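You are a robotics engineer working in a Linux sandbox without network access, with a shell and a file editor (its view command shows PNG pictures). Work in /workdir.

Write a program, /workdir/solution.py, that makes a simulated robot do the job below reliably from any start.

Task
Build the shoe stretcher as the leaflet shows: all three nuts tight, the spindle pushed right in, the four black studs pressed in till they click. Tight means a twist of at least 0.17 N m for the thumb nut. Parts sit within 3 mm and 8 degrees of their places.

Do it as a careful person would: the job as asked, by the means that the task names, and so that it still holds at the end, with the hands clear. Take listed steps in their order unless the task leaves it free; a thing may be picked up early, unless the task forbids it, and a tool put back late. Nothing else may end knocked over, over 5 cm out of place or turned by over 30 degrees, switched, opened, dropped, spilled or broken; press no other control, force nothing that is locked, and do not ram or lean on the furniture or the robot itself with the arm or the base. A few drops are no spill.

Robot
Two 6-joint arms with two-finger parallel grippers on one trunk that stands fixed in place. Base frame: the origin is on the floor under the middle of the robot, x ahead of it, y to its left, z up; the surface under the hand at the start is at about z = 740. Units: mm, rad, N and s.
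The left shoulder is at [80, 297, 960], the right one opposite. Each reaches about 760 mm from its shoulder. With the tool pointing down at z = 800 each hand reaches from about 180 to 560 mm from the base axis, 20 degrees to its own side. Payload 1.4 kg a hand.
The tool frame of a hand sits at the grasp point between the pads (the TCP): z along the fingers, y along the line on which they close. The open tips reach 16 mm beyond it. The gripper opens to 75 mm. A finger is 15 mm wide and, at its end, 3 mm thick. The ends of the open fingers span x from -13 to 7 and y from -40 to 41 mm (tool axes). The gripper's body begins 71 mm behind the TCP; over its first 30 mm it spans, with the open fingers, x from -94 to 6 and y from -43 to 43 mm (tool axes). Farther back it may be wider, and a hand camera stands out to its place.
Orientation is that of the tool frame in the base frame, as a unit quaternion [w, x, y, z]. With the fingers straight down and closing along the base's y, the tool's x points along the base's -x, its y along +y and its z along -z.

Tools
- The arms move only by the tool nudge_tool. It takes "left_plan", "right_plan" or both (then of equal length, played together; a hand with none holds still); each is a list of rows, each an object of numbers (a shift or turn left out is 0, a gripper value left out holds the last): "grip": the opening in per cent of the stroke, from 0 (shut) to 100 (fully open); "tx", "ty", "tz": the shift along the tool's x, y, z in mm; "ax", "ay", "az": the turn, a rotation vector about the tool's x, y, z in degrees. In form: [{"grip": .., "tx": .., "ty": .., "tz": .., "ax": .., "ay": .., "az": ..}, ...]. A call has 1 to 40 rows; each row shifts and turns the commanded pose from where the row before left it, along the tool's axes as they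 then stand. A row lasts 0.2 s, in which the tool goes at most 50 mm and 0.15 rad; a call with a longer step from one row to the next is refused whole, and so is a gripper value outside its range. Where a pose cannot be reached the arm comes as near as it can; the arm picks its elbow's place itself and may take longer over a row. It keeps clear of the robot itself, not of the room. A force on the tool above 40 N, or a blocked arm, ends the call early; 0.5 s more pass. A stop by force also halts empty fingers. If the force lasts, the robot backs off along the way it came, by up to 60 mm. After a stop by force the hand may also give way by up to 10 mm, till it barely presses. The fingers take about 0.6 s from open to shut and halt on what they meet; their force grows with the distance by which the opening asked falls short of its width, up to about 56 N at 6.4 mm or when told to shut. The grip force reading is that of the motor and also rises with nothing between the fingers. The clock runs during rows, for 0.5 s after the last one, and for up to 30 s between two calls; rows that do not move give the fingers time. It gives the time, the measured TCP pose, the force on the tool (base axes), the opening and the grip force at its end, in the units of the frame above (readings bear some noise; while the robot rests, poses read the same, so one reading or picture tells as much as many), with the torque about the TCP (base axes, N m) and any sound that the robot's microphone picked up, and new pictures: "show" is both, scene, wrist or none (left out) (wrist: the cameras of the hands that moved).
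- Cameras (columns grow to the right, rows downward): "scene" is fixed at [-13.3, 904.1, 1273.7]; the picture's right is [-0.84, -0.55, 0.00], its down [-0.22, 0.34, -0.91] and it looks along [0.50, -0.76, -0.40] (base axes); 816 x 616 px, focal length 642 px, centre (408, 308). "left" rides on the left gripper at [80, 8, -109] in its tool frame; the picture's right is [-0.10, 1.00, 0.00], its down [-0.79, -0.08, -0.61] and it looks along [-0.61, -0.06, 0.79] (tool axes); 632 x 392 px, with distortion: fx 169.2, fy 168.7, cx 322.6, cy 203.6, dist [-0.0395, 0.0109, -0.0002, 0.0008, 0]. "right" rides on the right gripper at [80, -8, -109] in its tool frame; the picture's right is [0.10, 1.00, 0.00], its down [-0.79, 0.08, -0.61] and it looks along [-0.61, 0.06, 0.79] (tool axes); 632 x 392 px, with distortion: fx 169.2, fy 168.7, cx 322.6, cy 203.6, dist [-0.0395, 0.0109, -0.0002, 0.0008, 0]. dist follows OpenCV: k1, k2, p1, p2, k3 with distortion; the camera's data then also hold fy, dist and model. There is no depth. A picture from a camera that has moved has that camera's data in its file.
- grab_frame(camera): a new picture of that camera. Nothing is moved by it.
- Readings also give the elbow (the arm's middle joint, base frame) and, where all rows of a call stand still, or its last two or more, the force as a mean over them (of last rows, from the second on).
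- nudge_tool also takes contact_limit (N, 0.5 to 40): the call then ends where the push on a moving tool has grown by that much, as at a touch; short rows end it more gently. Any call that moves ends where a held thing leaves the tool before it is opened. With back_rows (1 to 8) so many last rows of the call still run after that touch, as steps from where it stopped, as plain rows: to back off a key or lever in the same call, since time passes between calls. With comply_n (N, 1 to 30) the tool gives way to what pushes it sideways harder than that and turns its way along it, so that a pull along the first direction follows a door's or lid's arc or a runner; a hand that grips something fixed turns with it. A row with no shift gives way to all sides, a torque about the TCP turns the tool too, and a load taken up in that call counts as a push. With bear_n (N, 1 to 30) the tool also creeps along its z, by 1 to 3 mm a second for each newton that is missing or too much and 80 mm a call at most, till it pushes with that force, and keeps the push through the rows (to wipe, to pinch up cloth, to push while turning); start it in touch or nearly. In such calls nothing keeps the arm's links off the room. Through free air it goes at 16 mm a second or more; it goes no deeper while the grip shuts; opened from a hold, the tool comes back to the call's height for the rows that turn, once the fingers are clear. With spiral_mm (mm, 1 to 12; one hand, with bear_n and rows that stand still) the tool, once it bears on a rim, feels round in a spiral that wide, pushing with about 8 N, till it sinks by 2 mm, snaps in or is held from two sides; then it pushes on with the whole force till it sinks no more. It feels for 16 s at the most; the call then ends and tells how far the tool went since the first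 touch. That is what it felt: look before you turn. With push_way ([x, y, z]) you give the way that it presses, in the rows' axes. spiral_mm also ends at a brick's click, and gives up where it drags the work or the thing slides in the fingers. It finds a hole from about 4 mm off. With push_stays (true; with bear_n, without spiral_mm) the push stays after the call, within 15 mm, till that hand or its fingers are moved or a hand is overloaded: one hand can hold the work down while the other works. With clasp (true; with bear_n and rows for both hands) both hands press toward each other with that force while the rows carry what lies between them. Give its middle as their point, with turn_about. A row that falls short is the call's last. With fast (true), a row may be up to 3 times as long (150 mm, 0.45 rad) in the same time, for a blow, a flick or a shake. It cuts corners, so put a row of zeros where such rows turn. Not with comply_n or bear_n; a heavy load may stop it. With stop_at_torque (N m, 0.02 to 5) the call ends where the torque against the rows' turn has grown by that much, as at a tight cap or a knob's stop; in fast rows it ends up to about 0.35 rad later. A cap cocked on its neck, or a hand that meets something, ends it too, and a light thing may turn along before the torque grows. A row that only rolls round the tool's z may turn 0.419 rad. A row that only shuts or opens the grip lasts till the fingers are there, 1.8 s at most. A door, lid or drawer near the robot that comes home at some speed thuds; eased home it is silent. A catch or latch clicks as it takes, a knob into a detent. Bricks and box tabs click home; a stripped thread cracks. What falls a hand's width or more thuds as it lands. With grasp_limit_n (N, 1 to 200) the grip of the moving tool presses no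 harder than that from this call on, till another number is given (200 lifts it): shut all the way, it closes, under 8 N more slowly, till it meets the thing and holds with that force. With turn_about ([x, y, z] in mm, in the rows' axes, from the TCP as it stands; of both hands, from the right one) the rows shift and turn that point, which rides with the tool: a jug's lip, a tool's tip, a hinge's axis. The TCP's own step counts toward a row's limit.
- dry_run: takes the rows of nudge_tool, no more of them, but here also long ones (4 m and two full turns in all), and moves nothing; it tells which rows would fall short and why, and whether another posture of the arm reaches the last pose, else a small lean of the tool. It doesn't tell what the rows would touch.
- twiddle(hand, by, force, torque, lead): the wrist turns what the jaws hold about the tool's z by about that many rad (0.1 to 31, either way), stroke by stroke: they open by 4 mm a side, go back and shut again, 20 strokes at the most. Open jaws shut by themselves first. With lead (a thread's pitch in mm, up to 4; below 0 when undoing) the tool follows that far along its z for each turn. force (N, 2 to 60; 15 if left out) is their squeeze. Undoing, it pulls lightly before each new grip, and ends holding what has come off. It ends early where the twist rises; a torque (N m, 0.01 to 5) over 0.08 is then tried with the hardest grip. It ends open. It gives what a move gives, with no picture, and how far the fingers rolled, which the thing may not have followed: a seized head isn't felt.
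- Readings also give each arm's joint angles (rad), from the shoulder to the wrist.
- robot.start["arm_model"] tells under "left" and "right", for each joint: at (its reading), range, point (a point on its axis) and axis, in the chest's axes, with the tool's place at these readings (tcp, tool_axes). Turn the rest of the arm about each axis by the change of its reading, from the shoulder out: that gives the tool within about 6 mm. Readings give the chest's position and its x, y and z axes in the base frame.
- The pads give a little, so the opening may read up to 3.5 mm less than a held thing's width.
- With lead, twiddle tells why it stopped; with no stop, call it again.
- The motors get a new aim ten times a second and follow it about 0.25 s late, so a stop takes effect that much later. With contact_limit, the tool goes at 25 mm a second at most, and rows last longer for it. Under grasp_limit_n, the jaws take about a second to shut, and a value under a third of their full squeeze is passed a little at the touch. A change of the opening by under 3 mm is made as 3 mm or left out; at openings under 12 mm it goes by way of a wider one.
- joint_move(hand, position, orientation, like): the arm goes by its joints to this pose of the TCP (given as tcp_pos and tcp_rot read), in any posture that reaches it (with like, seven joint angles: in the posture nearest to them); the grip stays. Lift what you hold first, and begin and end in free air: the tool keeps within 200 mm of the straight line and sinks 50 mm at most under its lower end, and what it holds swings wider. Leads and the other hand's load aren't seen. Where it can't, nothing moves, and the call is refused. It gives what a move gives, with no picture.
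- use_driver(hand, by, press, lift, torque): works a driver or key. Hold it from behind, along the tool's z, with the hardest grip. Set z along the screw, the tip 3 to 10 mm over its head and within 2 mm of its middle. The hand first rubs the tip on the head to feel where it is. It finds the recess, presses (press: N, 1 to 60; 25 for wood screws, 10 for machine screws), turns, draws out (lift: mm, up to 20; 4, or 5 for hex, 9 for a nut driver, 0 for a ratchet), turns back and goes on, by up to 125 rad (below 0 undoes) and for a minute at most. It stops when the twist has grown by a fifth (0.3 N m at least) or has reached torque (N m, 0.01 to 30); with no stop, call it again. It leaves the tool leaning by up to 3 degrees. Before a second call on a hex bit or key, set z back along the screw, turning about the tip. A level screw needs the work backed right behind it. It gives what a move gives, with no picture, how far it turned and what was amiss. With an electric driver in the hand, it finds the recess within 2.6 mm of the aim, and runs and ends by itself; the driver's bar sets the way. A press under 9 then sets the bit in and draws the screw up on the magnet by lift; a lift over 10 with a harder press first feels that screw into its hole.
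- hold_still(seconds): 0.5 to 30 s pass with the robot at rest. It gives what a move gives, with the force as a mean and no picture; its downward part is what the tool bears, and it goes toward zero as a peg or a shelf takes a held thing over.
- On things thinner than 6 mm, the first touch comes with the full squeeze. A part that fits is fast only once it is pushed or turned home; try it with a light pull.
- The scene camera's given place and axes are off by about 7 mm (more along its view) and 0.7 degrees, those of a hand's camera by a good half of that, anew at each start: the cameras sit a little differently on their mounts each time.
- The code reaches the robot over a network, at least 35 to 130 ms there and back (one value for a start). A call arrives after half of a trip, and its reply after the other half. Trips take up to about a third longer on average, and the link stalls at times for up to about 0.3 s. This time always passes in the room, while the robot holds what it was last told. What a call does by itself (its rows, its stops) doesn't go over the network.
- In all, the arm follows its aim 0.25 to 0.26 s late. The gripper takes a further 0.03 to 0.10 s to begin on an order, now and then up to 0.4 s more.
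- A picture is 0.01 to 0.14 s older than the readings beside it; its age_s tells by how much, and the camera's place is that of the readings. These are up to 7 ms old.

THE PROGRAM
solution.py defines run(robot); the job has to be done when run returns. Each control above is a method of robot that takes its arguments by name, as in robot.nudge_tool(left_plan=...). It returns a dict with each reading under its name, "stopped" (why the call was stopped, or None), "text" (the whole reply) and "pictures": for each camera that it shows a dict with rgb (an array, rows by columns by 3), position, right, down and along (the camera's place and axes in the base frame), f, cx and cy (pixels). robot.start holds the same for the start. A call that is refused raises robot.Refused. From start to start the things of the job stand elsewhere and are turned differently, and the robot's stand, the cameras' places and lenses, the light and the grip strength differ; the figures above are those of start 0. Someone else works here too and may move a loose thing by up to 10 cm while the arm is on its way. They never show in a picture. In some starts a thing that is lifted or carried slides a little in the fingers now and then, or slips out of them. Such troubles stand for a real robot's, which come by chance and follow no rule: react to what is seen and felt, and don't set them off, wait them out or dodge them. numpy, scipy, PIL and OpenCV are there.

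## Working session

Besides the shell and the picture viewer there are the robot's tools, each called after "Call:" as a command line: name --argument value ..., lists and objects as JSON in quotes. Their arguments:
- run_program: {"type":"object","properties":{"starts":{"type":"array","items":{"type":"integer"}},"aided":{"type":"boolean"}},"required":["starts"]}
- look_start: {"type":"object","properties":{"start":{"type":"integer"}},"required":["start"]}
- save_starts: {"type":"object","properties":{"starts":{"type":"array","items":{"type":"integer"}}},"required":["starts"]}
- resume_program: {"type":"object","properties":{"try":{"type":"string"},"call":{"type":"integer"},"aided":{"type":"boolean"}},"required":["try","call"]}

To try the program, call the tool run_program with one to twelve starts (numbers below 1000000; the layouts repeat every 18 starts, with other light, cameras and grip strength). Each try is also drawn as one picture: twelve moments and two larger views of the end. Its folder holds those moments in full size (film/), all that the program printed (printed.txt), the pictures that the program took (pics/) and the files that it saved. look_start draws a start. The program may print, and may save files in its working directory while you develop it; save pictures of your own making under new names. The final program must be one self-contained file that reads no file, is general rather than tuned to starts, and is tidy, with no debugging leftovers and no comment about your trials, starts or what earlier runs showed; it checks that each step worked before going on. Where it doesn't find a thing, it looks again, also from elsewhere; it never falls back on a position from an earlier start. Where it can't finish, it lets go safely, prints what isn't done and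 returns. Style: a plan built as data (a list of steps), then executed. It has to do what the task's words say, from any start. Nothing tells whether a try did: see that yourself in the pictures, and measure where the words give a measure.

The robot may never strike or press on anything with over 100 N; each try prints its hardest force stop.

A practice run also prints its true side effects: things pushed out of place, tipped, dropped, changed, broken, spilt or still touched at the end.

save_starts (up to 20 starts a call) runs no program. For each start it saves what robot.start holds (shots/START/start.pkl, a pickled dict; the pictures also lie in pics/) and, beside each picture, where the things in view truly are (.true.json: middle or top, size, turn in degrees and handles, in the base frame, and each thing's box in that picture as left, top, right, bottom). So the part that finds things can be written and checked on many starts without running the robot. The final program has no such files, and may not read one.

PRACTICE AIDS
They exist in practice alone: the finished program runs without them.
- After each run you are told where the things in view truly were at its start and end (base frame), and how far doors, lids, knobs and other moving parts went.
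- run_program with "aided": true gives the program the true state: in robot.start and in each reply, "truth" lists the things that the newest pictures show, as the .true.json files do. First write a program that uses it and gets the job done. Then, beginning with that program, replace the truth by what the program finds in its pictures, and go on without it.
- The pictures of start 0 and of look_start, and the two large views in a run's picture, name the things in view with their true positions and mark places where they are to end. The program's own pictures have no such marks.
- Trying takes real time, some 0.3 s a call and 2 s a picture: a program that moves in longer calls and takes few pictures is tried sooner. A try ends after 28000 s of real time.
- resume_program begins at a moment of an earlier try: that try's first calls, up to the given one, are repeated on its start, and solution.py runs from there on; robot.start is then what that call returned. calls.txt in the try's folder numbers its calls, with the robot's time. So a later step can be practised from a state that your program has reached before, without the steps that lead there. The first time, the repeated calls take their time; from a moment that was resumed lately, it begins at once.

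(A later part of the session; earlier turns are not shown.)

```bash
cd /workdir/src; cat p0_head.py p1_shapes.py p2_arm.py
```

```text
"""Builds the shoe stretcher.

The wrist cameras find the parts by fitting outline models to their pictures. The same fits
calibrate the arms and show how a part lies in the fingers. PLAN, at the end of the file, lists
the steps of the leaflet; each step is carried out, checked and, if need be, repeated.
Units are mm and rad; a pose is a 4x4 matrix.
"""
import contextlib
import copy
import itertools
import re
from dataclasses import dataclass
from functools import cached_property

import cv2
import numpy as np
from scipy.interpolate import PchipInterpolator
from scipy.spatial import ConvexHull, HalfspaceIntersection
from scipy.spatial.transform import Rotation

TABLE = 740.0
DEG = np.pi / 180
X, Y, Z = np.eye(3)


class Trouble(Exception):
    """A step did not go as intended and has to be begun again."""


# ---------------------------------------------------------------- poses

def unit(v):
    v = np.asarray(v, float)
    return v / np.maximum(np.linalg.norm(v, axis=-1, keepdims=True), 1e-12)


def norm(v):
    return np.linalg.norm(v, axis=-1)


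def pose(place=(0, 0, 0), turn=None):
    """The pose at a place, turned by a rotation vector or matrix."""
    T = np.eye(4)
    T[:3, 3] = place
    if turn is not None:
        turn = np.asarray(turn, float)
        T[:3, :3] = turn if turn.ndim == 2 else cv2.Rodrigues(turn)[0]
    return T


def shift(x=0.0, y=0.0, z=0.0):
    return pose((x, y, z))


def spin(axis, degrees, about=(0, 0, 0)):
    """A turn about an axis through a point."""
    T = pose(turn=np.asarray(axis) * degrees * DEG)
    T[:3, 3] = about - T[:3, :3] @ about
    return T


def flat(x, y, yaw=0.0, z=TABLE):
    return pose((x, y, z), Z * yaw * DEG)


def inverse(T):
    return pose(-T[:3, :3].T @ T[:3, 3], T[:3, :3].T)


def carry(T, points):
    return np.asarray(points, float) @ T[:3, :3].T + T[:3, 3]


def turn_of(T):
    return Rotation.from_matrix(T[:3, :3]).as_rotvec()


def yaw_of(T):
    return np.arctan2(T[1, 0], T[0, 0]) / DEG


def gap_between(A, B):
    """Distance in mm and angle in degrees between two poses."""
    return norm(A[:3, 3] - B[:3, 3]), norm(turn_of(inverse(A) @ B)) / DEG


def blend(A, B, share):
    T = A @ pose(turn=turn_of(inverse(A) @ B) * share)
    T[:3, 3] = A[:3, 3] + (B[:3, 3] - A[:3, 3]) * share
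    return T


def nudge(move):
    """The pose of a small move, given as (turn, shift)."""
    return pose(move[3:], move[:3])


def move_of(T):
    return np.r_[turn_of(T), T[:3, 3]]


def scatter(degrees, mm):
    """The covariance of a small move; each spread is one number or one for each axis."""
    return np.diag(np.r_[np.ones(3) * degrees * DEG, np.ones(3) * mm] ** 2)


def twist_map(T):
    """Maps a small (turn, shift) in the axes of T to one about the base origin."""
    M = np.kron(np.eye(2), T[:3, :3])
    M[3:, :3] = np.cross(T[:3, 3], T[:3, :3].T).T
    return M


# ---------------------------------------------------------------- shapes

BLUE, WOOD, BRASS, BLACK, RED, WHITE, STEEL, BARE, HOLE = range(9)


def thin(points, mm):
    return points[np.unique((points / mm).round(), axis=0, return_index=True)[1]]


def prism(corners, low, high):
    return [(x, y, z) for x, y in corners for z in (low, high)]


def box(x0, x1, y0, y1, low, high):
    return prism(itertools.product((x0, x1), (y0, y1)), low, high)


def lathe(profile, x=0.0, y=0.0, sides=24):
    """A round body from (radius, height) pairs."""
    angles = np.arange(sides) * 2 * np.pi / sides
    grow = np.cos(np.pi / sides) ** -0.5
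    return [(x + r * grow * np.cos(a), y + r * grow * np.sin(a), z) for r, z in profile for a in angles]


def lathe_x(profile, sides=24):
    return np.array(lathe(profile, sides=sides))[:, [2, 0, 1]]


def rounded(corners, radii, steps=6):
    corners, out = np.array(corners, float), []
    for i, (p, r) in enumerate(zip(corners, radii)):
        a, b = unit(corners[i - 1] - p), unit(corners[(i + 1) % len(corners)] - p)
        half = np.arccos(a @ b) / 2
        centre = p + unit(a + b) * r / np.sin(half)
        u, v = p + a * r / np.tan(half) - centre, p + b * r / np.tan(half) - centre
        out += [centre + unit(u * (1 - t) + v * t) * r for t in np.linspace(0, 1, steps)]
    return out


class Shape:
    """A union of convex solids with round marks on it, and sample points along its edges."""

    def __init__(self, solids, marks=(), step=1.5, crease=40, axis=None, twofold=False):
        self.axis, self.twofold = axis, twofold
        self.planes, self.corners, self.colours, rows = [], [], [], []
        for k, (points, colour) in enumerate(solids):
            hull = ConvexHull(np.array(points, float))
            self.planes.append(np.unique(hull.equations.round(5), axis=0))
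            self.corners.append(hull.points[hull.vertices])
            self.colours.append(colour)
            rows += [(*row, colour, k) for row in self._edges(hull, step, crease)]
        rows = np.array(rows)
        outside = np.ones(len(rows), bool)
        for (k, planes), normal in itertools.product(enumerate(self.planes), (rows[:, 6:9], rows[:, 9:12])):
            probe = rows[:, :3] + 0.15 * normal
            outside &= (rows[:, -1] == k) | ((probe @ planes[:, :3].T + planes[:, 3]).max(1) > 0.05)
        self._take(np.array([*rows[outside], *((*row, HOLE, -1) for mark in marks for row in self._mark(*mark))]))

    def _take(self, rows):
        self.rows = rows
        self.points, self.tangents, self.face_a, self.face_b = np.split(rows[:, :12], 4, axis=1)
        self.lengths, self.sharp, self.colour = rows[:, 12], rows[:, 13] > 0, rows[:, 14].astype(int)
        self.vertices = np.vstack(self.corners)
        self.middle = (self.vertices.min(0) + self.vertices.max(0)) / 2
        self.radius = norm(self.vertices - self.middle).max()
        self.balls = [(c.mean(0), norm(c - c.mean(0)).max()) for c in self.corners]
        self.probes = thin(self.points, 4)

    @staticmethod
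    def _edges(hull, step, crease):
        normals = hull.equations[:, :3]
        for f, (triangle, neighbours) in enumerate(zip(hull.simplices, hull.neighbors)):
            for j, g in enumerate(neighbours):
                bend = normals[f] @ normals[g]
                if g > f and bend < 1 - 1e-7:
                    a, b = hull.points[triangle[j - 2]], hull.points[triangle[j - 1]]
                    length = norm(b - a)
                    count = max(1, round(length / step))
                    for t in (np.arange(count) + 0.5) / count:
                        yield (*(a + t * (b - a)), *((b - a) / length), *normals[f], *normals[g],
                               length / count, bend < np.cos(crease * DEG))

    @staticmethod
    def _mark(centre, normal, radius):
        u = unit(np.cross(normal, (0.3, 0.5, 0.1)))
        count = round(2 * np.pi * radius)
        for a in np.arange(count) * 2 * np.pi / count:
            out = np.cos(a) * u + np.sin(a) * np.cross(normal, u)
            yield (*(centre + radius * out), *np.cross(normal, out), *normal, *out, 1.0, False)

    def laden(self, load):
        """This shape joined with others, given as (kind, pose) pairs."""
        if not load:
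            return self
        whole, rows = copy.copy(self), [self.rows]
        for kind, T in load:
            part = SHAPES[kind]
            whole.planes = whole.planes + [planes @ inverse(T) for planes in part.planes]
            whole.corners = whole.corners + [carry(T, corners) for corners in part.corners]
            whole.colours = whole.colours + part.colours
            rows.append(np.c_[carry(T, part.points), part.rows[:, 3:12] @ np.kron(np.eye(3), T[:3, :3].T),
                              part.rows[:, 12:]])
        whole._take(np.vstack(rows))
        return whole

    def hides(self, eye, points):
        """Which points lie behind this shape, seen from the eye."""
        far = norm(points - eye)
        rays, hidden = (points - eye) / far[:, None], np.zeros(len(points), bool)
        for planes, (centre, radius) in zip(self.planes, self.balls):
            along = rays @ (centre - eye)
            near = (centre - eye) @ (centre - eye) - along ** 2 < radius ** 2
            i = np.flatnonzero(near & (along - radius < far) & ~hidden)
            if len(i):
                slope = rays[i] @ planes[:, :3].T
                slope[np.abs(slope) < 1e-9] = 1e-9
                hit = -(planes[:, :3] @ eye + planes[:, 3] + 0.05) / slope
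                enter, leave = np.where(slope < 0, hit, -1e9).max(1), np.where(slope > 0, hit, 1e9).min(1)
                hidden[i] = (enter < leave) & (enter < far[i] - 0.8) & (leave > 0)
        return hidden

    def visible(self, eye):
        """The edge points seen from the eye, and which of them are on the silhouette."""
        to_eye = unit(eye - self.points)
        a, b = (to_eye * self.face_a).sum(1), (to_eye * self.face_b).sum(1)
        mark = self.colour == HOLE
        rim = (a * b < 0) & ~mark
        i = np.flatnonzero(rim | (self.sharp & (a > 0) & (b > 0)) | (mark & (a > 0.25)))
        i = i[~self.hides(eye, self.points[i])]
        return i, rim[i]

    def body_centre(self, colour):
        corners = np.vstack([corners for corners, c in zip(self.corners, self.colours) if c == colour])
        return (corners.min(0) + corners.max(0)) / 2

    def twins(self):
        """The turns that leave it as it is."""
        if self.axis is not None:
            return [spin(self.axis, angle) for angle in range(0, 360, 15)]
        return [spin(Z, angle) for angle in ((0, 180) if self.twofold else (0,))]

    def alike(self, A, B):
        """Of the poses that look the same as A, the nearest to B."""
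        if self.axis is not None:
            *vector, scalar = Rotation.from_matrix(A[:3, :3].T @ B[:3, :3]).as_quat()
            return A @ spin(self.axis, 2 * np.arctan2(self.axis @ vector, scalar) / DEG)
        return min((A @ twin for twin in self.twins()), key=lambda T: gap_between(T, B)[1])

    def lying(self, up):
        """Its pose on a level surface, with its middle over the origin and this direction of its own upward."""
        T = pose(turn=Rotation.align_vectors([Z], [unit(up)])[0].as_matrix())
        return shift(*-carry(T, self.middle)[:2], -carry(T, self.vertices)[:, 2].min()) @ T


def frame_shape():
    plate = rounded([(9.9, -30.9), (107.7, -23.9), (107.7, 23.9), (9.9, 30.9)], [6] * 4)
    pins = [(27, 24, 2.9, 50.6), (27, -24, 2.9, 50.6), (-90, 13.5, 2.9, 49.8), (-90, -13.5, 2.45, 14.9),
            (98, 16, 2.45, 8.9), (98, -16, 2.45, 8.9)]
    solids = [(box(-107.9, -73.1, -23.9, 23.9, 0, 3.5), BLUE), (box(-74, 11, -8.95, 8.95, 0, 3.5), BLUE),
              (prism(plate, 0, 3.5), BLUE)]
    return Shape(solids + [(lathe([(r, 2.5), (r, h - 0.6), (r - 0.6, h)], x, y, 16), STEEL) for x, y, r, h in pins])


TOE_HOLE = (-53.0, 2.0, 30.8)
TOE_SOCKETS = ((-8.0, 3.1, 34.9), (32.0, -5.9, 30.3))


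def toe_shape(side):
    stations = (-66, -40, -10, 20, 40, 52, 60, 66)
    width = PchipInterpolator(stations, (30.2, 36.4, 39.6, 40.8, 35.3, 29.2, 21.7, 10.1))
    height = PchipInterpolator(stations, (34.9, 37.0, 35.1, 31.1, 27.6, 23.1, 17.9, 8.6))
    points, inner = [], -20.9
    for x in (-66, -53, -40, -25, -10, 5, 20, 30, 40, 46, 52, 56, 60, 63, 66):
        w, h = width(x), height(x)
        points += [(x, inner, 0), (x, inner + 0.935 * w, 0)]
        points += [(x, inner + w * np.cos(a) ** 0.49, h * (0.07 + 0.93 * np.sin(a) ** 0.49))
                   for a in np.linspace(0, np.pi / 2, 9)]
    planes = np.unique(ConvexHull(points).equations.round(7), axis=0)
    solids = []
    for x0, x1, y0, top in ((-67, -37.3, -11.5, 30.8), (-41.4, -37.3, -17, 30.8), (-38.3, -22.8, -17, 50),
                            (-23.8, 6.5, -9.5, 50), (5.5, 70, inner, 50)):
        cuts = [[-1, 0, 0, x0], [1, 0, 0, -x1], [0, -1, 0, y0], [0, 0, 1, -top]]
        piece = HalfspaceIntersection(np.vstack([planes, cuts]), np.array([(x0 + x1) / 2, y0 + 2, 5.0]))
        solids.append((piece.intersections * [1, side, 1], WOOD))
    solids += [(lathe([(5.5, z - 6), (5.5, z)], x, side * y), BRASS) for x, y, z in TOE_SOCKETS]
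    marks = [((x, side * y, z), Z, r) for (x, y, z), r in zip((TOE_HOLE, *TOE_SOCKETS), (3.35, 2.8, 2.8))]
    return Shape(solids, marks, crease=55)


def heel_shape():
    def section(e):
        corners = [(-17.4 + e, -24.6 + e), (17.8 - e, -24.6 + e), (17.8 - e, 24.6 - e), (-17.4 + e, 24.6 - e)]
        return rounded(corners, [8.2 - e, 3 - e / 2, 3 - e / 2, 17.4 - e], 7)

    marks = [((2.1, 13.5, 33.2), Z, 3.3), ((-17.4, 0, 14.2), -X, 4.1), ((17.8, 0, 14.2), X, 4.1)]
    return Shape([(prism(section(0), 0, 31.7) + prism(section(1.5), 0, 33.2), WOOD)], marks, crease=50)


def finger_shape(side):
    def section(z, back, inner, outer):
        return [(7, 0, z), (7, side * outer, z), (back, side * inner, z), (back, side * max(outer * 0.7, inner + 0.5), z)]

    tip = section(14.5, -6.7, 0, 2.3) + [(x, side * y, 16) for x in (5.4, -4.7) for y in (0, 1.6)]
    middle = section(-11.6, -26.3, 0, 7)
    root = section(-44.5, -63.9, 5.3, 20.7) + section(-58, -63.9, 7.5, 26)
    return Shape([(tip + middle, BLACK), (middle + root, BLACK)], crease=179)


SHAPES = {
    "frame": frame_shape(),
    "left toe": toe_shape(1),
    "right toe": toe_shape(-1),
    "heel": heel_shape(),
    "wedge": Shape([(prism([(x, s * y) for x, y in ((-13.4, 11.8), (2, 11.8), (13.1, 5.9)) for s in (1, -1)],
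                           0, 39.2), BLACK)], [((-13.4, 0, 14), -X, 4.5)]),
    "bearing": Shape([(box(-10.8, 10.8, -9.8, 9.8, 0, 29.6), BRASS)],
                     [((10.8 * s, 0, 14.3), s * X, 4.5) for s in (1, -1)], twofold=True),
    "link": Shape([(box(-11.8, 11.8, -31.9, 31.9, 0, 3.6), STEEL)],
                  [((0, 24 * s, 3.6), Z, 3.55) for s in (1, -1)], twofold=True),
    "nut": Shape([(lathe([(10.3, 4.3), (11.3, 5.3), (11.3, 12.6), (10.3, 13.6)], sides=32), BRASS),
                  (lathe([(7.2, 0), (7.2, 5.3)]), BRASS)],
                 [((0, 0, 13.6), Z, 3.1), ((0, 0, 0), -Z, 3.1)], crease=50, axis=Z),
    "stud": Shape([(lathe([(7.8, 6), (7.8, 15), (6.3, 18.5), (4.1, 19.7)]), BLACK),
                   (lathe([(2.4, 0), (2.4, 7)], sides=12), BLACK)], crease=60, axis=Z),
    "spindle": Shape([(lathe_x([(3.85, -58.4), (3.85, 117.7), (2.1, 120.2)], 16), STEEL),
                      (lathe_x([(7.9, -57.4), (8.7, -74)]), RED),
                      (lathe_x([(8.7, -74), (12.3, -95), (11.9, -113), (6.9, -119.7)]), RED)],
                     crease=70, axis=X),
    "board": Shape([(box(-119.9, 119.9, -64.8, 64.8, 0, 7.2), WOOD)], step=3),
    "rack": Shape([(box(-75, 75, -19.85, 19.85, 0, 13.3), WOOD)], step=3, twofold=True),
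    "leaflet": Shape([([(x, y + back, z) for x in (-210, 210) for y, z in ((0, 0), (135, 265)) for back in (0, 60)],
                       WHITE)], step=8),
}
FINGERS = {side: finger_shape(side) for side in (1, -1)}
PALM = Shape([(box(-94, 12, -45, 45, -101, -70), BLACK), (box(-90, 12, -68, 68, -80, -58), BLACK),
              (lathe([(32, -100), (32, -260)], -44, 0, 8), BLACK)], step=10)
CAMERA = Shape([([(x, y, z) for x, z in ((94, -98), (66, -119), (82, -141), (110, -119)) for y in (-26, 26)], BLACK),
                (box(-12, 70, -14, 14, -142, -120), BLACK)], step=10)
SIX_WAYS = (Z, X, -X, Y, -Y, -Z)


@dataclass
class Look:
    """A thing's colour, and which of its directions may point up: in a steady rest, the usual one first, or aslant."""
    colour: int
    rests: tuple = (Z,)
    slants: tuple = ()


def toe_look(side):
    rolls = [(-0.1 * np.sin(roll) ** 3, -side * np.cos(roll), -np.sin(roll)) for roll in np.arange(0, 91, 18) * DEG]
    return Look(WOOD, (Z, X), ((0.09, side, 0), *rolls))


LOOKS = {
    "board": Look(WOOD),
    "frame": Look(BLUE),
    "rack": Look(WOOD),
    "left toe": toe_look(1),
    "right toe": toe_look(-1),
    "heel": Look(WOOD, SIX_WAYS),
    "wedge": Look(BLACK, SIX_WAYS[:2] + SIX_WAYS[3:], (-X, (-0.47, 0.88, 0), (-0.47, -0.88, 0))),
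    "bearing": Look(BRASS, (Z, X, Y)),
    "nut": Look(BRASS, (Z, -Z, X), ((0.79, 0, 0.61),)),
    "stud": Look(BLACK, (X,), ((0.75, 0, 0.66), -Z)),
    "spindle": Look(RED, ((-0.04, 0, 1),)),
    "link": Look(STEEL),
}
COUNTS = {**dict.fromkeys(LOOKS, 1), "nut": 3, "stud": 4}
HOLDERS = {
    "frame": [],
    "board": [("link", flat(70.1, -16.8, 90, 18)), ("spindle", shift(-9, 44.4, 24))],
    "rack": [("stud", shift(x, 0, 8)) for x in (-54, -18, 18, 54)],
}


# ---------------------------------------------------------------- arm geometry

SIDES = {"left": 1, "right": -1}
JOINT_LOW = np.array([-2.58, -1.53, 0.42, -1.53, -1.53, -2.05])
JOINT_HIGH = np.array([2.58, 2.05, 3.05, 1.53, 1.53, 2.05])
UPPER_ARM, FOREARM, WRIST = 264.0, (245.0, 60.0), 74.0
FLANGE = np.array([-44.0, 0.0, -166.3])
JOINT_AXES, STIFFNESS = (2, 1, 1, 1, 0, 2), np.array([85e3, 85e3, 85e3, 10e3, 10e3, 10e3])
DOWN = spin(Y, 180)


def arm_base(side):
    return np.array([60.0, 300.0 * side, 960.0])


def arm_chain(side, q):
    """The frames of the six joints, then that of the tool."""
    links = ((arm_base(side), Z * q[0]), (X * 20, Y * q[1]), (Z * UPPER_ARM, Y * (q[2] - np.pi / 2)),
             ((FOREARM[0], 0, FOREARM[1]), Y * (q[3] - np.pi / 2)), (-Z * WRIST, X * q[4]), ((0, 0, 0), Z * q[5]),
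             (FLANGE, Y * np.pi))
    return list(itertools.accumulate((pose(*link) for link in links), np.matmul))


def arm_joints(side, T):
    """The joint angles for one tool pose or a stack of them; beyond reach the elbow reads below its limit."""
    M = T[..., :3, :3] @ DOWN[:3, :3]
    wrist = T[..., :3, 3] - M @ FLANGE - arm_base(side)
    yaw = np.arctan2(wrist[..., 1], wrist[..., 0])
    c, s = np.cos(yaw)[..., None], np.sin(yaw)[..., None]
    out, across = c * M[..., 0, :] + s * M[..., 1, :], c * M[..., 1, :] - s * M[..., 0, :]
    pitch = np.arctan2(out[..., 2], M[..., 2, 2])
    r = np.hypot(wrist[..., 0], wrist[..., 1]) - 20 + WRIST * np.sin(pitch)
    z = wrist[..., 2] + WRIST * np.cos(pitch)
    forearm = np.hypot(*FOREARM)
    bend = np.arccos(np.clip((r * r + z * z - UPPER_ARM ** 2 - forearm ** 2) / (2 * UPPER_ARM * forearm), -1, 1))
    shoulder = np.arctan2(r, z) - np.arctan2(forearm * np.sin(bend), UPPER_ARM + forearm * np.cos(bend))
    elbow = bend + np.arctan2(FOREARM[1], FOREARM[0])
    return np.stack([yaw, shoulder, elbow, pitch - shoulder - elbow + np.pi,
                     np.arcsin(np.clip(-across[..., 2], -1, 1)), np.arctan2(across[..., 0], across[..., 1])], -1)


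def tool_pose(place, yaw=0.0, tilt=0.0, lean=0.0):
    """Fingers down with the camera behind them as seen along the yaw, then tilted forward and leant aside."""
    return pose(place, Z * yaw * DEG) @ spin(Y, -tilt) @ spin(X, lean) @ DOWN
```

```bash
cd /workdir/src; cat p3_see.py
```

```text
# ---------------------------------------------------------------- pictures

def sample(image, pixels):
    pixels = pixels.astype(np.float32)
    return cv2.remap(image, pixels[..., 0], pixels[..., 1], cv2.INTER_LINEAR, borderMode=cv2.BORDER_REPLICATE)


def step_up(value, width):
    return 0.5 + 0.5 * np.tanh(value / width)


@dataclass
class Outline:
    """Edge points of a shape in a picture."""
    points: np.ndarray
    pixels: np.ndarray
    normals: np.ndarray
    rim: np.ndarray
    colour: np.ndarray
    weight: np.ndarray


class View:
    """A picture with the pose of its camera."""

    def __init__(self, picture):
        self.focal = np.array([picture["f"], picture.get("fy", picture["f"])])
        self.centre = np.array([picture["cx"], picture["cy"]]) - 0.5
        self.lens = np.array(picture.get("dist", [0] * 5), float)
        self.image = cv2.GaussianBlur(np.asarray(picture["rgb"], np.float32) + 20, (0, 0), 0.5)
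        self.size = np.array(self.image.shape[1::-1])
        axes = np.array([picture["right"], picture["down"], picture["along"]]).T
        self.pose = pose(picture["position"], Rotation.from_matrix(axes).as_matrix())
        self.colours, self.blurred = None, {}

    def pixels(self, seen):
        """Where points given in the camera's axes fall."""
        x = seen[..., :2] / np.maximum(seen[..., 2:], 1e-3)
        r2 = np.minimum((x * x).sum(-1, keepdims=True), 8)
        k1, k2, p1, p2 = self.lens[:4]
        skew = 2 * x[..., :1] * x[..., 1:] * [p1, p2] + (r2 + 2 * x * x) * [p2, p1]
        return (x * (1 + k1 * r2 + k2 * r2 * r2) + skew) * self.focal + self.centre

    def project(self, points):
        return self.pixels(carry(inverse(self.pose), points))

    def inside(self, pixels, margin=3):
        return (pixels > margin).all(-1) & (pixels < self.size - 1 - margin).all(-1)

    def ground(self, pixels, height=TABLE):
        """Where the pixels' rays meet a level plane; rays that miss it end far away."""
        matrix = np.array([[self.focal[0], 0, self.centre[0]], [0, self.focal[1], self.centre[1]], [0, 0, 1]])
        x = cv2.undistortPointsIter(np.asarray(pixels, float).reshape(-1, 1, 2), matrix, self.lens,
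                                    None, None, (1, 20, 0)).reshape(-1, 2)
        rays = np.c_[x, np.ones(len(x))] @ self.pose[:3, :3].T
        return self.pose[:3, 3] + rays * (height - self.pose[2, 3]) / np.minimum(rays[:, 2:], -1e-3)

    def table_tone(self, known=None):
        """The colour of the bare table, as logarithms; a known tone picks the pixels that show it."""
        grid = np.mgrid[10:self.size[0]:12, 10:self.size[1] // 2:6].reshape(2, -1).T
        tones = np.log(self.image[grid[:, 1], grid[:, 0]])
        if known is None:
            ahead = tones[(np.abs(self.ground(grid)[:, :2] - (600, 0)) < (200, 330)).all(1)]
            ahead = ahead[ahead.mean(1) > np.median(ahead.mean(1)) - 0.25]
            known = ahead[np.argsort(ahead[:, 0] - ahead[:, 2])[len(ahead) // 4]]
        bare = (np.ptp(tones - known, axis=1) < 0.06) & (np.abs((tones - known).mean(1)) < 0.35)
        return np.median(tones[bare], 0) if bare.sum() > 100 else known

    def sort_colours(self, tone):
        """Rates every pixel for each material, by how it differs from the table's tone."""
        r, g, b = np.moveaxis(np.log(self.image) - self.table_tone(tone), 2, 0).astype(np.float32)
        warmth, flush, level = r - b, r - 2 * g + b, (r + g + b) / 3
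        warm, blue = step_up(warmth - 0.24, 0.08), step_up(-warmth - 0.3, 0.14)
        red, brass = warm * step_up(flush - 0.2, 0.1), warm * step_up(-flush - 0.24, 0.08)
        bare = step_up(0.055 - np.hypot(warmth, flush), 0.015) * step_up(0.38 - np.abs(level), 0.05)
        lit = cv2.blur(level * bare, (81, 81)) / (cv2.blur(bare, (81, 81)) + 0.02)
        black = step_up(lit - level - 0.22, 0.09) * step_up(0.3 - np.abs(warmth), 0.06)
        maps = {BLUE: blue, WOOD: warm - red - brass, BRASS: brass, BLACK: black, RED: red, STEEL: 1 - warm,
                WHITE: step_up(level - 0.2, 0.08) * step_up(0.08 - np.abs(warmth - 0.14), 0.02), BARE: bare}
        self.colours = np.stack([maps[c] for c in sorted(maps)], -1)

    def soft_colours(self, blur):
        if blur not in self.blurred:
            self.blurred[blur] = cv2.GaussianBlur(self.colours, (0, 0), blur)
        return self.blurred[blur]

    def outline(self, shape, T, screens=(), spacing=1.5):
        """The shape's edge points that no screen, a (shape, pose) pair, hides."""
        eye = self.pose[:3, 3]
        i, rim = shape.visible(carry(inverse(T), eye))
        M = inverse(self.pose) @ T
        seen = carry(M, shape.points[i])
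        pixels = self.pixels(seen)
        along = (self.pixels(seen + 0.2 * shape.tangents[i] @ M[:3, :3].T) - pixels) / 0.2
        normals = unit(along[:, ::-1] * [1, -1])
        outward = shape.face_b[i] + shape.face_a[i] * (shape.colour[i] != HOLE)[:, None]
        normals *= np.sign(((self.pixels(seen + 0.2 * outward @ M[:3, :3].T) - pixels) * normals).sum(1))[:, None]
        weight = shape.lengths[i] * norm(along) / spacing
        keep = (seen[:, 2] > 15) & self.inside(pixels) & (i * 0.618034 % 1 < weight)
        points, middle = carry(T, shape.points[i]), carry(T, shape.middle) - eye
        for screen, S in screens:
            other = carry(S, screen.middle) - eye
            cone = screen.radius / norm(other) + shape.radius / norm(middle)
            if keep.any() and (cone > 0.9 or norm(unit(other) - unit(middle)) < 1.3 * cone):
                back = inverse(S)
                keep[keep] = ~screen.hides(carry(back, eye), carry(back, points[keep]))
        return Outline(points[keep], pixels[keep], normals[keep], rim[keep], shape.colour[i[keep]],
                       np.clip(weight[keep], 1, 2))

    def share_shown(self, shape, T, screens):
        share = self.outline(shape, T, screens).rim.sum() / max(self.outline(shape, T).rim.sum(), 1)
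        return share * self.inside(self.project(carry(T, shape.probes))).mean()

    def edges(self, outline, reach):
        """For each outline point, how far off the picture's nearest edge is and how strong it is."""
        steps = np.arange(-reach - 1, reach + 1.01, 0.5)
        lines = outline.pixels[:, None] + steps[:, None] * outline.normals[:, None]
        aside = outline.normals[:, None, ::-1] * [0.7, -0.7]
        profile = sum(sample(self.image, lines + k * aside) for k in (-1, 0, 1))
        change = (profile[:, 2:] - profile[:, :-2]) / profile.mean(1, keepdims=True)
        level = change.mean(2, keepdims=True)
        slope = np.sqrt(level[..., 0] ** 2 + 1.5 * ((change - level) ** 2).sum(2))
        inner, steps = slope[:, 1:-1], steps[2:-2]
        peaks = (inner >= slope[:, 2:]) & (inner > slope[:, :-2])
        best = np.argmax(peaks * np.sqrt(inner) * np.exp(-0.5 * (steps / (0.8 * reach)) ** 2), axis=1)
        rows = np.arange(len(best))
        a, b, c = (slope[rows, best + k] for k in range(3))
        offset = steps[best] + 0.25 * (a - c) / np.minimum(a - 2 * b + c, -1e-6)
        return np.clip(offset, -reach, reach), b * peaks.any(1)

    def evidence(self, outline, reach, T):
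        """Normal equations for the small move, in the axes of T, that lays the outline on the edges."""
        if len(outline.points) < 6:
            return np.zeros((6, 6)), np.zeros(6)
        offset, strength = self.edges(outline, reach)
        seen = carry(inverse(self.pose), outline.points)
        axes = (inverse(self.pose) @ T)[:3, :3].T
        slide = ((self.pixels(seen + 0.01 * axes[:, None]) - outline.pixels) * outline.normals).sum(2).T / 0.01
        rows = np.c_[np.cross(carry(inverse(T), outline.points), slide), slide]
        weight = outline.weight * np.clip((strength - 0.03) / 0.12, 0, 1) / (1 + (offset / max(reach / 3, 0.5)) ** 2) ** 2
        weight *= np.where(outline.colour == STEEL, 1.2, 2.0) * min(1, 4 / np.sqrt(len(weight)))
        return rows.T @ (rows * weight[:, None]), rows.T @ (weight * offset)

    def agreement(self, outline):
        """From 0 to 1: how well edges and colours bear the outline out."""
        if outline.rim.sum() < 6:
            return 0.0
        offset, strength = self.edges(outline, 2)
        hit = np.clip((strength - 0.03) / 0.05, 0, 1) * np.exp(-0.5 * (offset / 0.55) ** 2)
        spots = np.rint(outline.pixels - 1.3 * outline.normals).astype(int)[outline.rim]
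        filled = self.colours[spots[:, 1], spots[:, 0], outline.colour[outline.rim]].mean()
        return float(np.average(hit, weights=outline.weight * np.where(outline.rim, 1, 0.5)) * min(1, filled / 0.5))

    def support(self, outline):
        """How much of the picture speaks for an outline."""
        return max(self.agreement(outline) - 0.15, 0) * outline.weight.sum()

    def search(self, outline, T, doubt, rounds=6, tries=250):
        """The pose near T that best fits the colours; doubt is a covariance of moves in the axes of T."""
        use = outline.rim & ((outline.colour != STEEL) | (outline.colour[outline.rim] == STEEL).all())
        if use.sum() < 6:
            return T
        points, normals, colour = carry(inverse(T), outline.points[use]), outline.normals[use], outline.colour[use]
        root, M = np.linalg.cholesky(doubt + 1e-10 * np.eye(6)), inverse(self.pose) @ T
        first = np.clip(np.sqrt(np.diag(doubt)[3:].max()) * self.focal[0] / norm(M[:3, 3]), 1, 6)
        mean, width, dice = np.zeros(6), np.ones(6), np.random.default_rng(0)
        for k in range(rounds):
            blur = max(1, round(first * 0.65 ** k))
            draws = mean + dice.normal(size=(tries, 6)) * width
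            moves = draws @ root.T
            moved = points @ Rotation.from_rotvec(moves[:, :3]).as_matrix().transpose(0, 2, 1) + moves[:, None, 3:]
            pixels, colours = self.pixels(carry(M, moved)), self.soft_colours(blur)
            spots = [np.clip(np.rint(pixels + s * blur * normals).astype(int), 0, self.size - 1) for s in (-1.2, 1.2)]
            within, without = (colours[p[..., 1], p[..., 0], colour] for p in spots)
            score = (within - without).mean(1) - 0.003 * (draws ** 2).sum(1)
            best = draws[np.argsort(-score)[:tries // 15]]
            mean, width = best.mean(0), 1.1 * best.std(0) + 0.1 * width
        return T @ nudge(root @ mean)

    def refine(self, shape, T, doubt, screens=(), reaches=(3, 2, 1.5)):
        """The pose near T that best fits the edges."""
        moved = np.zeros(6)
        for reach in reaches:
            H, g = self.evidence(self.outline(shape, T, screens), reach, T)
            step = np.linalg.solve(np.eye(6) + doubt @ H, doubt @ (g + H @ moved)) - moved
            T, moved = T @ nudge(step), moved + step
        return T

    def patches(self, shape, T):
        """The convex pieces of the shape's silhouette, as corner pixels."""
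        seen = [carry(inverse(self.pose) @ T, corners) for corners in shape.corners]
        seen = [points[points[:, 2] > 10] for points in seen]
        return [cv2.convexHull(self.pixels(points).astype(np.float32)) for points in seen if len(points) > 2]

    def chart(self, field, points):
        """The values of a picture's field at places in the room; 0 where they are out of view."""
        seen = carry(inverse(self.pose), points)
        pixels = self.pixels(seen)
        return sample(field, pixels) * (self.inside(pixels) & (seen[..., 2] > 0.35 * norm(seen)))

    def shadow(self, shape, T, height):
        """The convex pieces of the silhouette without its steel pins, cast from the eye onto a level plane."""
        eye = self.pose[:3, 3]
        rays = [carry(T, corners) - eye for corners, colour in zip(shape.corners, shape.colours)
                if colour != STEEL or set(shape.colours) == {STEEL}]
        return [cv2.convexHull((eye + ray * (height - eye[2]) / np.minimum(ray[:, 2:], -1))[:, :2].astype(np.float32))
                for ray in rays]

    def guesses(self, shape, up, colour, field, blob):
        """Poses on the table in which the shape's silhouette fits a blob, each with its gain."""
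        rest = shape.lying(up)
        centre = carry(rest, shape.body_centre(colour))
        height, rest = TABLE + centre[2], shift(*-centre[:2]) @ rest
        spots = self.ground(blob, height)[:, :2]
        low, high = spots.min(0), spots.max(0)
        extent = np.ptp(np.vstack(self.shadow(shape, flat(*spots.mean(0)) @ rest, height)), axis=0).max()
        if not 0.2 < (high - low).max() / extent < 4:
            return
        cell, origin = extent / 40, low - extent
        grid = np.moveaxis(np.indices(((high - origin + extent) / cell).astype(int)[::-1])[::-1], 0, 2) * cell + origin
        window = self.chart(field, np.dstack([grid, np.full(grid.shape[:2], height)]))

        def cover(T):
            gain, share, step = slide(self.shadow(shape, T, height), window, origin, cell)
            return gain, share, shift(*step) @ T

        upright = abs(unit(up) @ (Z if shape.axis is None else shape.axis)) > 0.99
        span = 360 if not upright else 1 if shape.axis is not None else 180 if shape.twofold else 360
        ring = [cover(flat(*spots.mean(0), yaw) @ rest) for yaw in range(0, span, 12)]
        for k, (gain, share, T) in enumerate(ring):
            if share > 0.15 and gain >= max(ring[k - 1][0], ring[(k + 1) % len(ring)][0]):
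                for yaws in ((-5, 0, 5), (-2, 0, 2))[:1 + (shape.radius > 100)]:
                    turned = [spin(Z, yaw, carry(T, shape.middle)) @ T for yaw in yaws]
                    gain, share, T = max(map(cover, turned), key=lambda fit: fit[0])
                if share > 0.45:
                    yield gain, T

    def best_guesses(self, look, shape, fallen, field, blob):
        found = [guess for up in (look.rests + look.slants if fallen else look.rests[:1])
                 for guess in sorted(self.guesses(shape, up, look.colour, field, blob), key=lambda guess: -guess[0])[:4]]
        return [T for gain, T in found if gain > 0.8 * max(gain for gain, _ in found)]

    def blobs(self, colour, free, area):
        """The pixels of each patch of a colour that borders on bare table, largest first."""
        mask = cv2.morphologyEx((self.colours[..., colour] > 0.5) * free, cv2.MORPH_OPEN, np.ones((3, 3)))
        _, labels, stats, middles = cv2.connectedComponentsWithStats(mask)
        outside = cv2.dilate(mask, np.ones((5, 5))) == 0
        for k in 1 + np.argsort(-stats[1:, cv2.CC_STAT_AREA]):
            spot = self.ground(middles[k], TABLE + 12)[0]
            if stats[k, cv2.CC_STAT_AREA] >= 12 and within_reach(spot) and (not area or norm(spot - area[0]) < area[1]):
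                around = outside & (cv2.dilate((labels == k).astype(np.uint8), np.ones((11, 11))) > 0)
                if self.colours[around, BARE].sum() > 0.2 * around.sum():
                    yield np.argwhere(labels == k)[:, ::-1]


def within_reach(spot):
    return spot[0] > 170 and abs(spot[1]) < 650 and min(norm((spot - arm_base(side))[:2]) for side in (1, -1)) < 800


def paint(patches, size, origin=0.0, scale=1.0):
    mask = np.zeros(np.array(size, int)[::-1], np.uint8)
    for patch in patches:
        cv2.fillConvexPoly(mask, np.rint(np.clip((patch - origin) * scale, -5e3, 5e3) * 8).astype(np.int32), 1, shift=3)
    return mask


def slide(patches, window, origin, cell):
    """Slides a silhouette over a charted field: how well it fits at best, the mean under it, and the step to there."""
    corners = np.vstack(patches).reshape(-1, 2)
    low, size = corners.min(0) - 3 * cell, (np.ptp(corners, axis=0) / cell).astype(int) + 8
    if np.any(size[::-1] > window.shape):
        return 0, 0, np.zeros(2)
    inner = paint(patches, 2 * size, low - cell / 4, 2 / cell).astype(np.float32)
    inner = cv2.resize(cv2.erode(inner, None) / 2 + inner / 2, None, fx=0.5, fy=0.5)
    template = inner - (cv2.dilate(inner, np.ones((5, 5))) - cv2.dilate(inner, None))
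    _, gain, _, (x, y) = cv2.minMaxLoc(cv2.matchTemplate(window, template, cv2.TM_CCORR))
    share = (window[y:y + size[1], x:x + size[0]] * inner).sum() / max(inner.sum(), 1)
    return gain / np.abs(template).sum(), share, origin + np.array([x, y]) * cell - low
```

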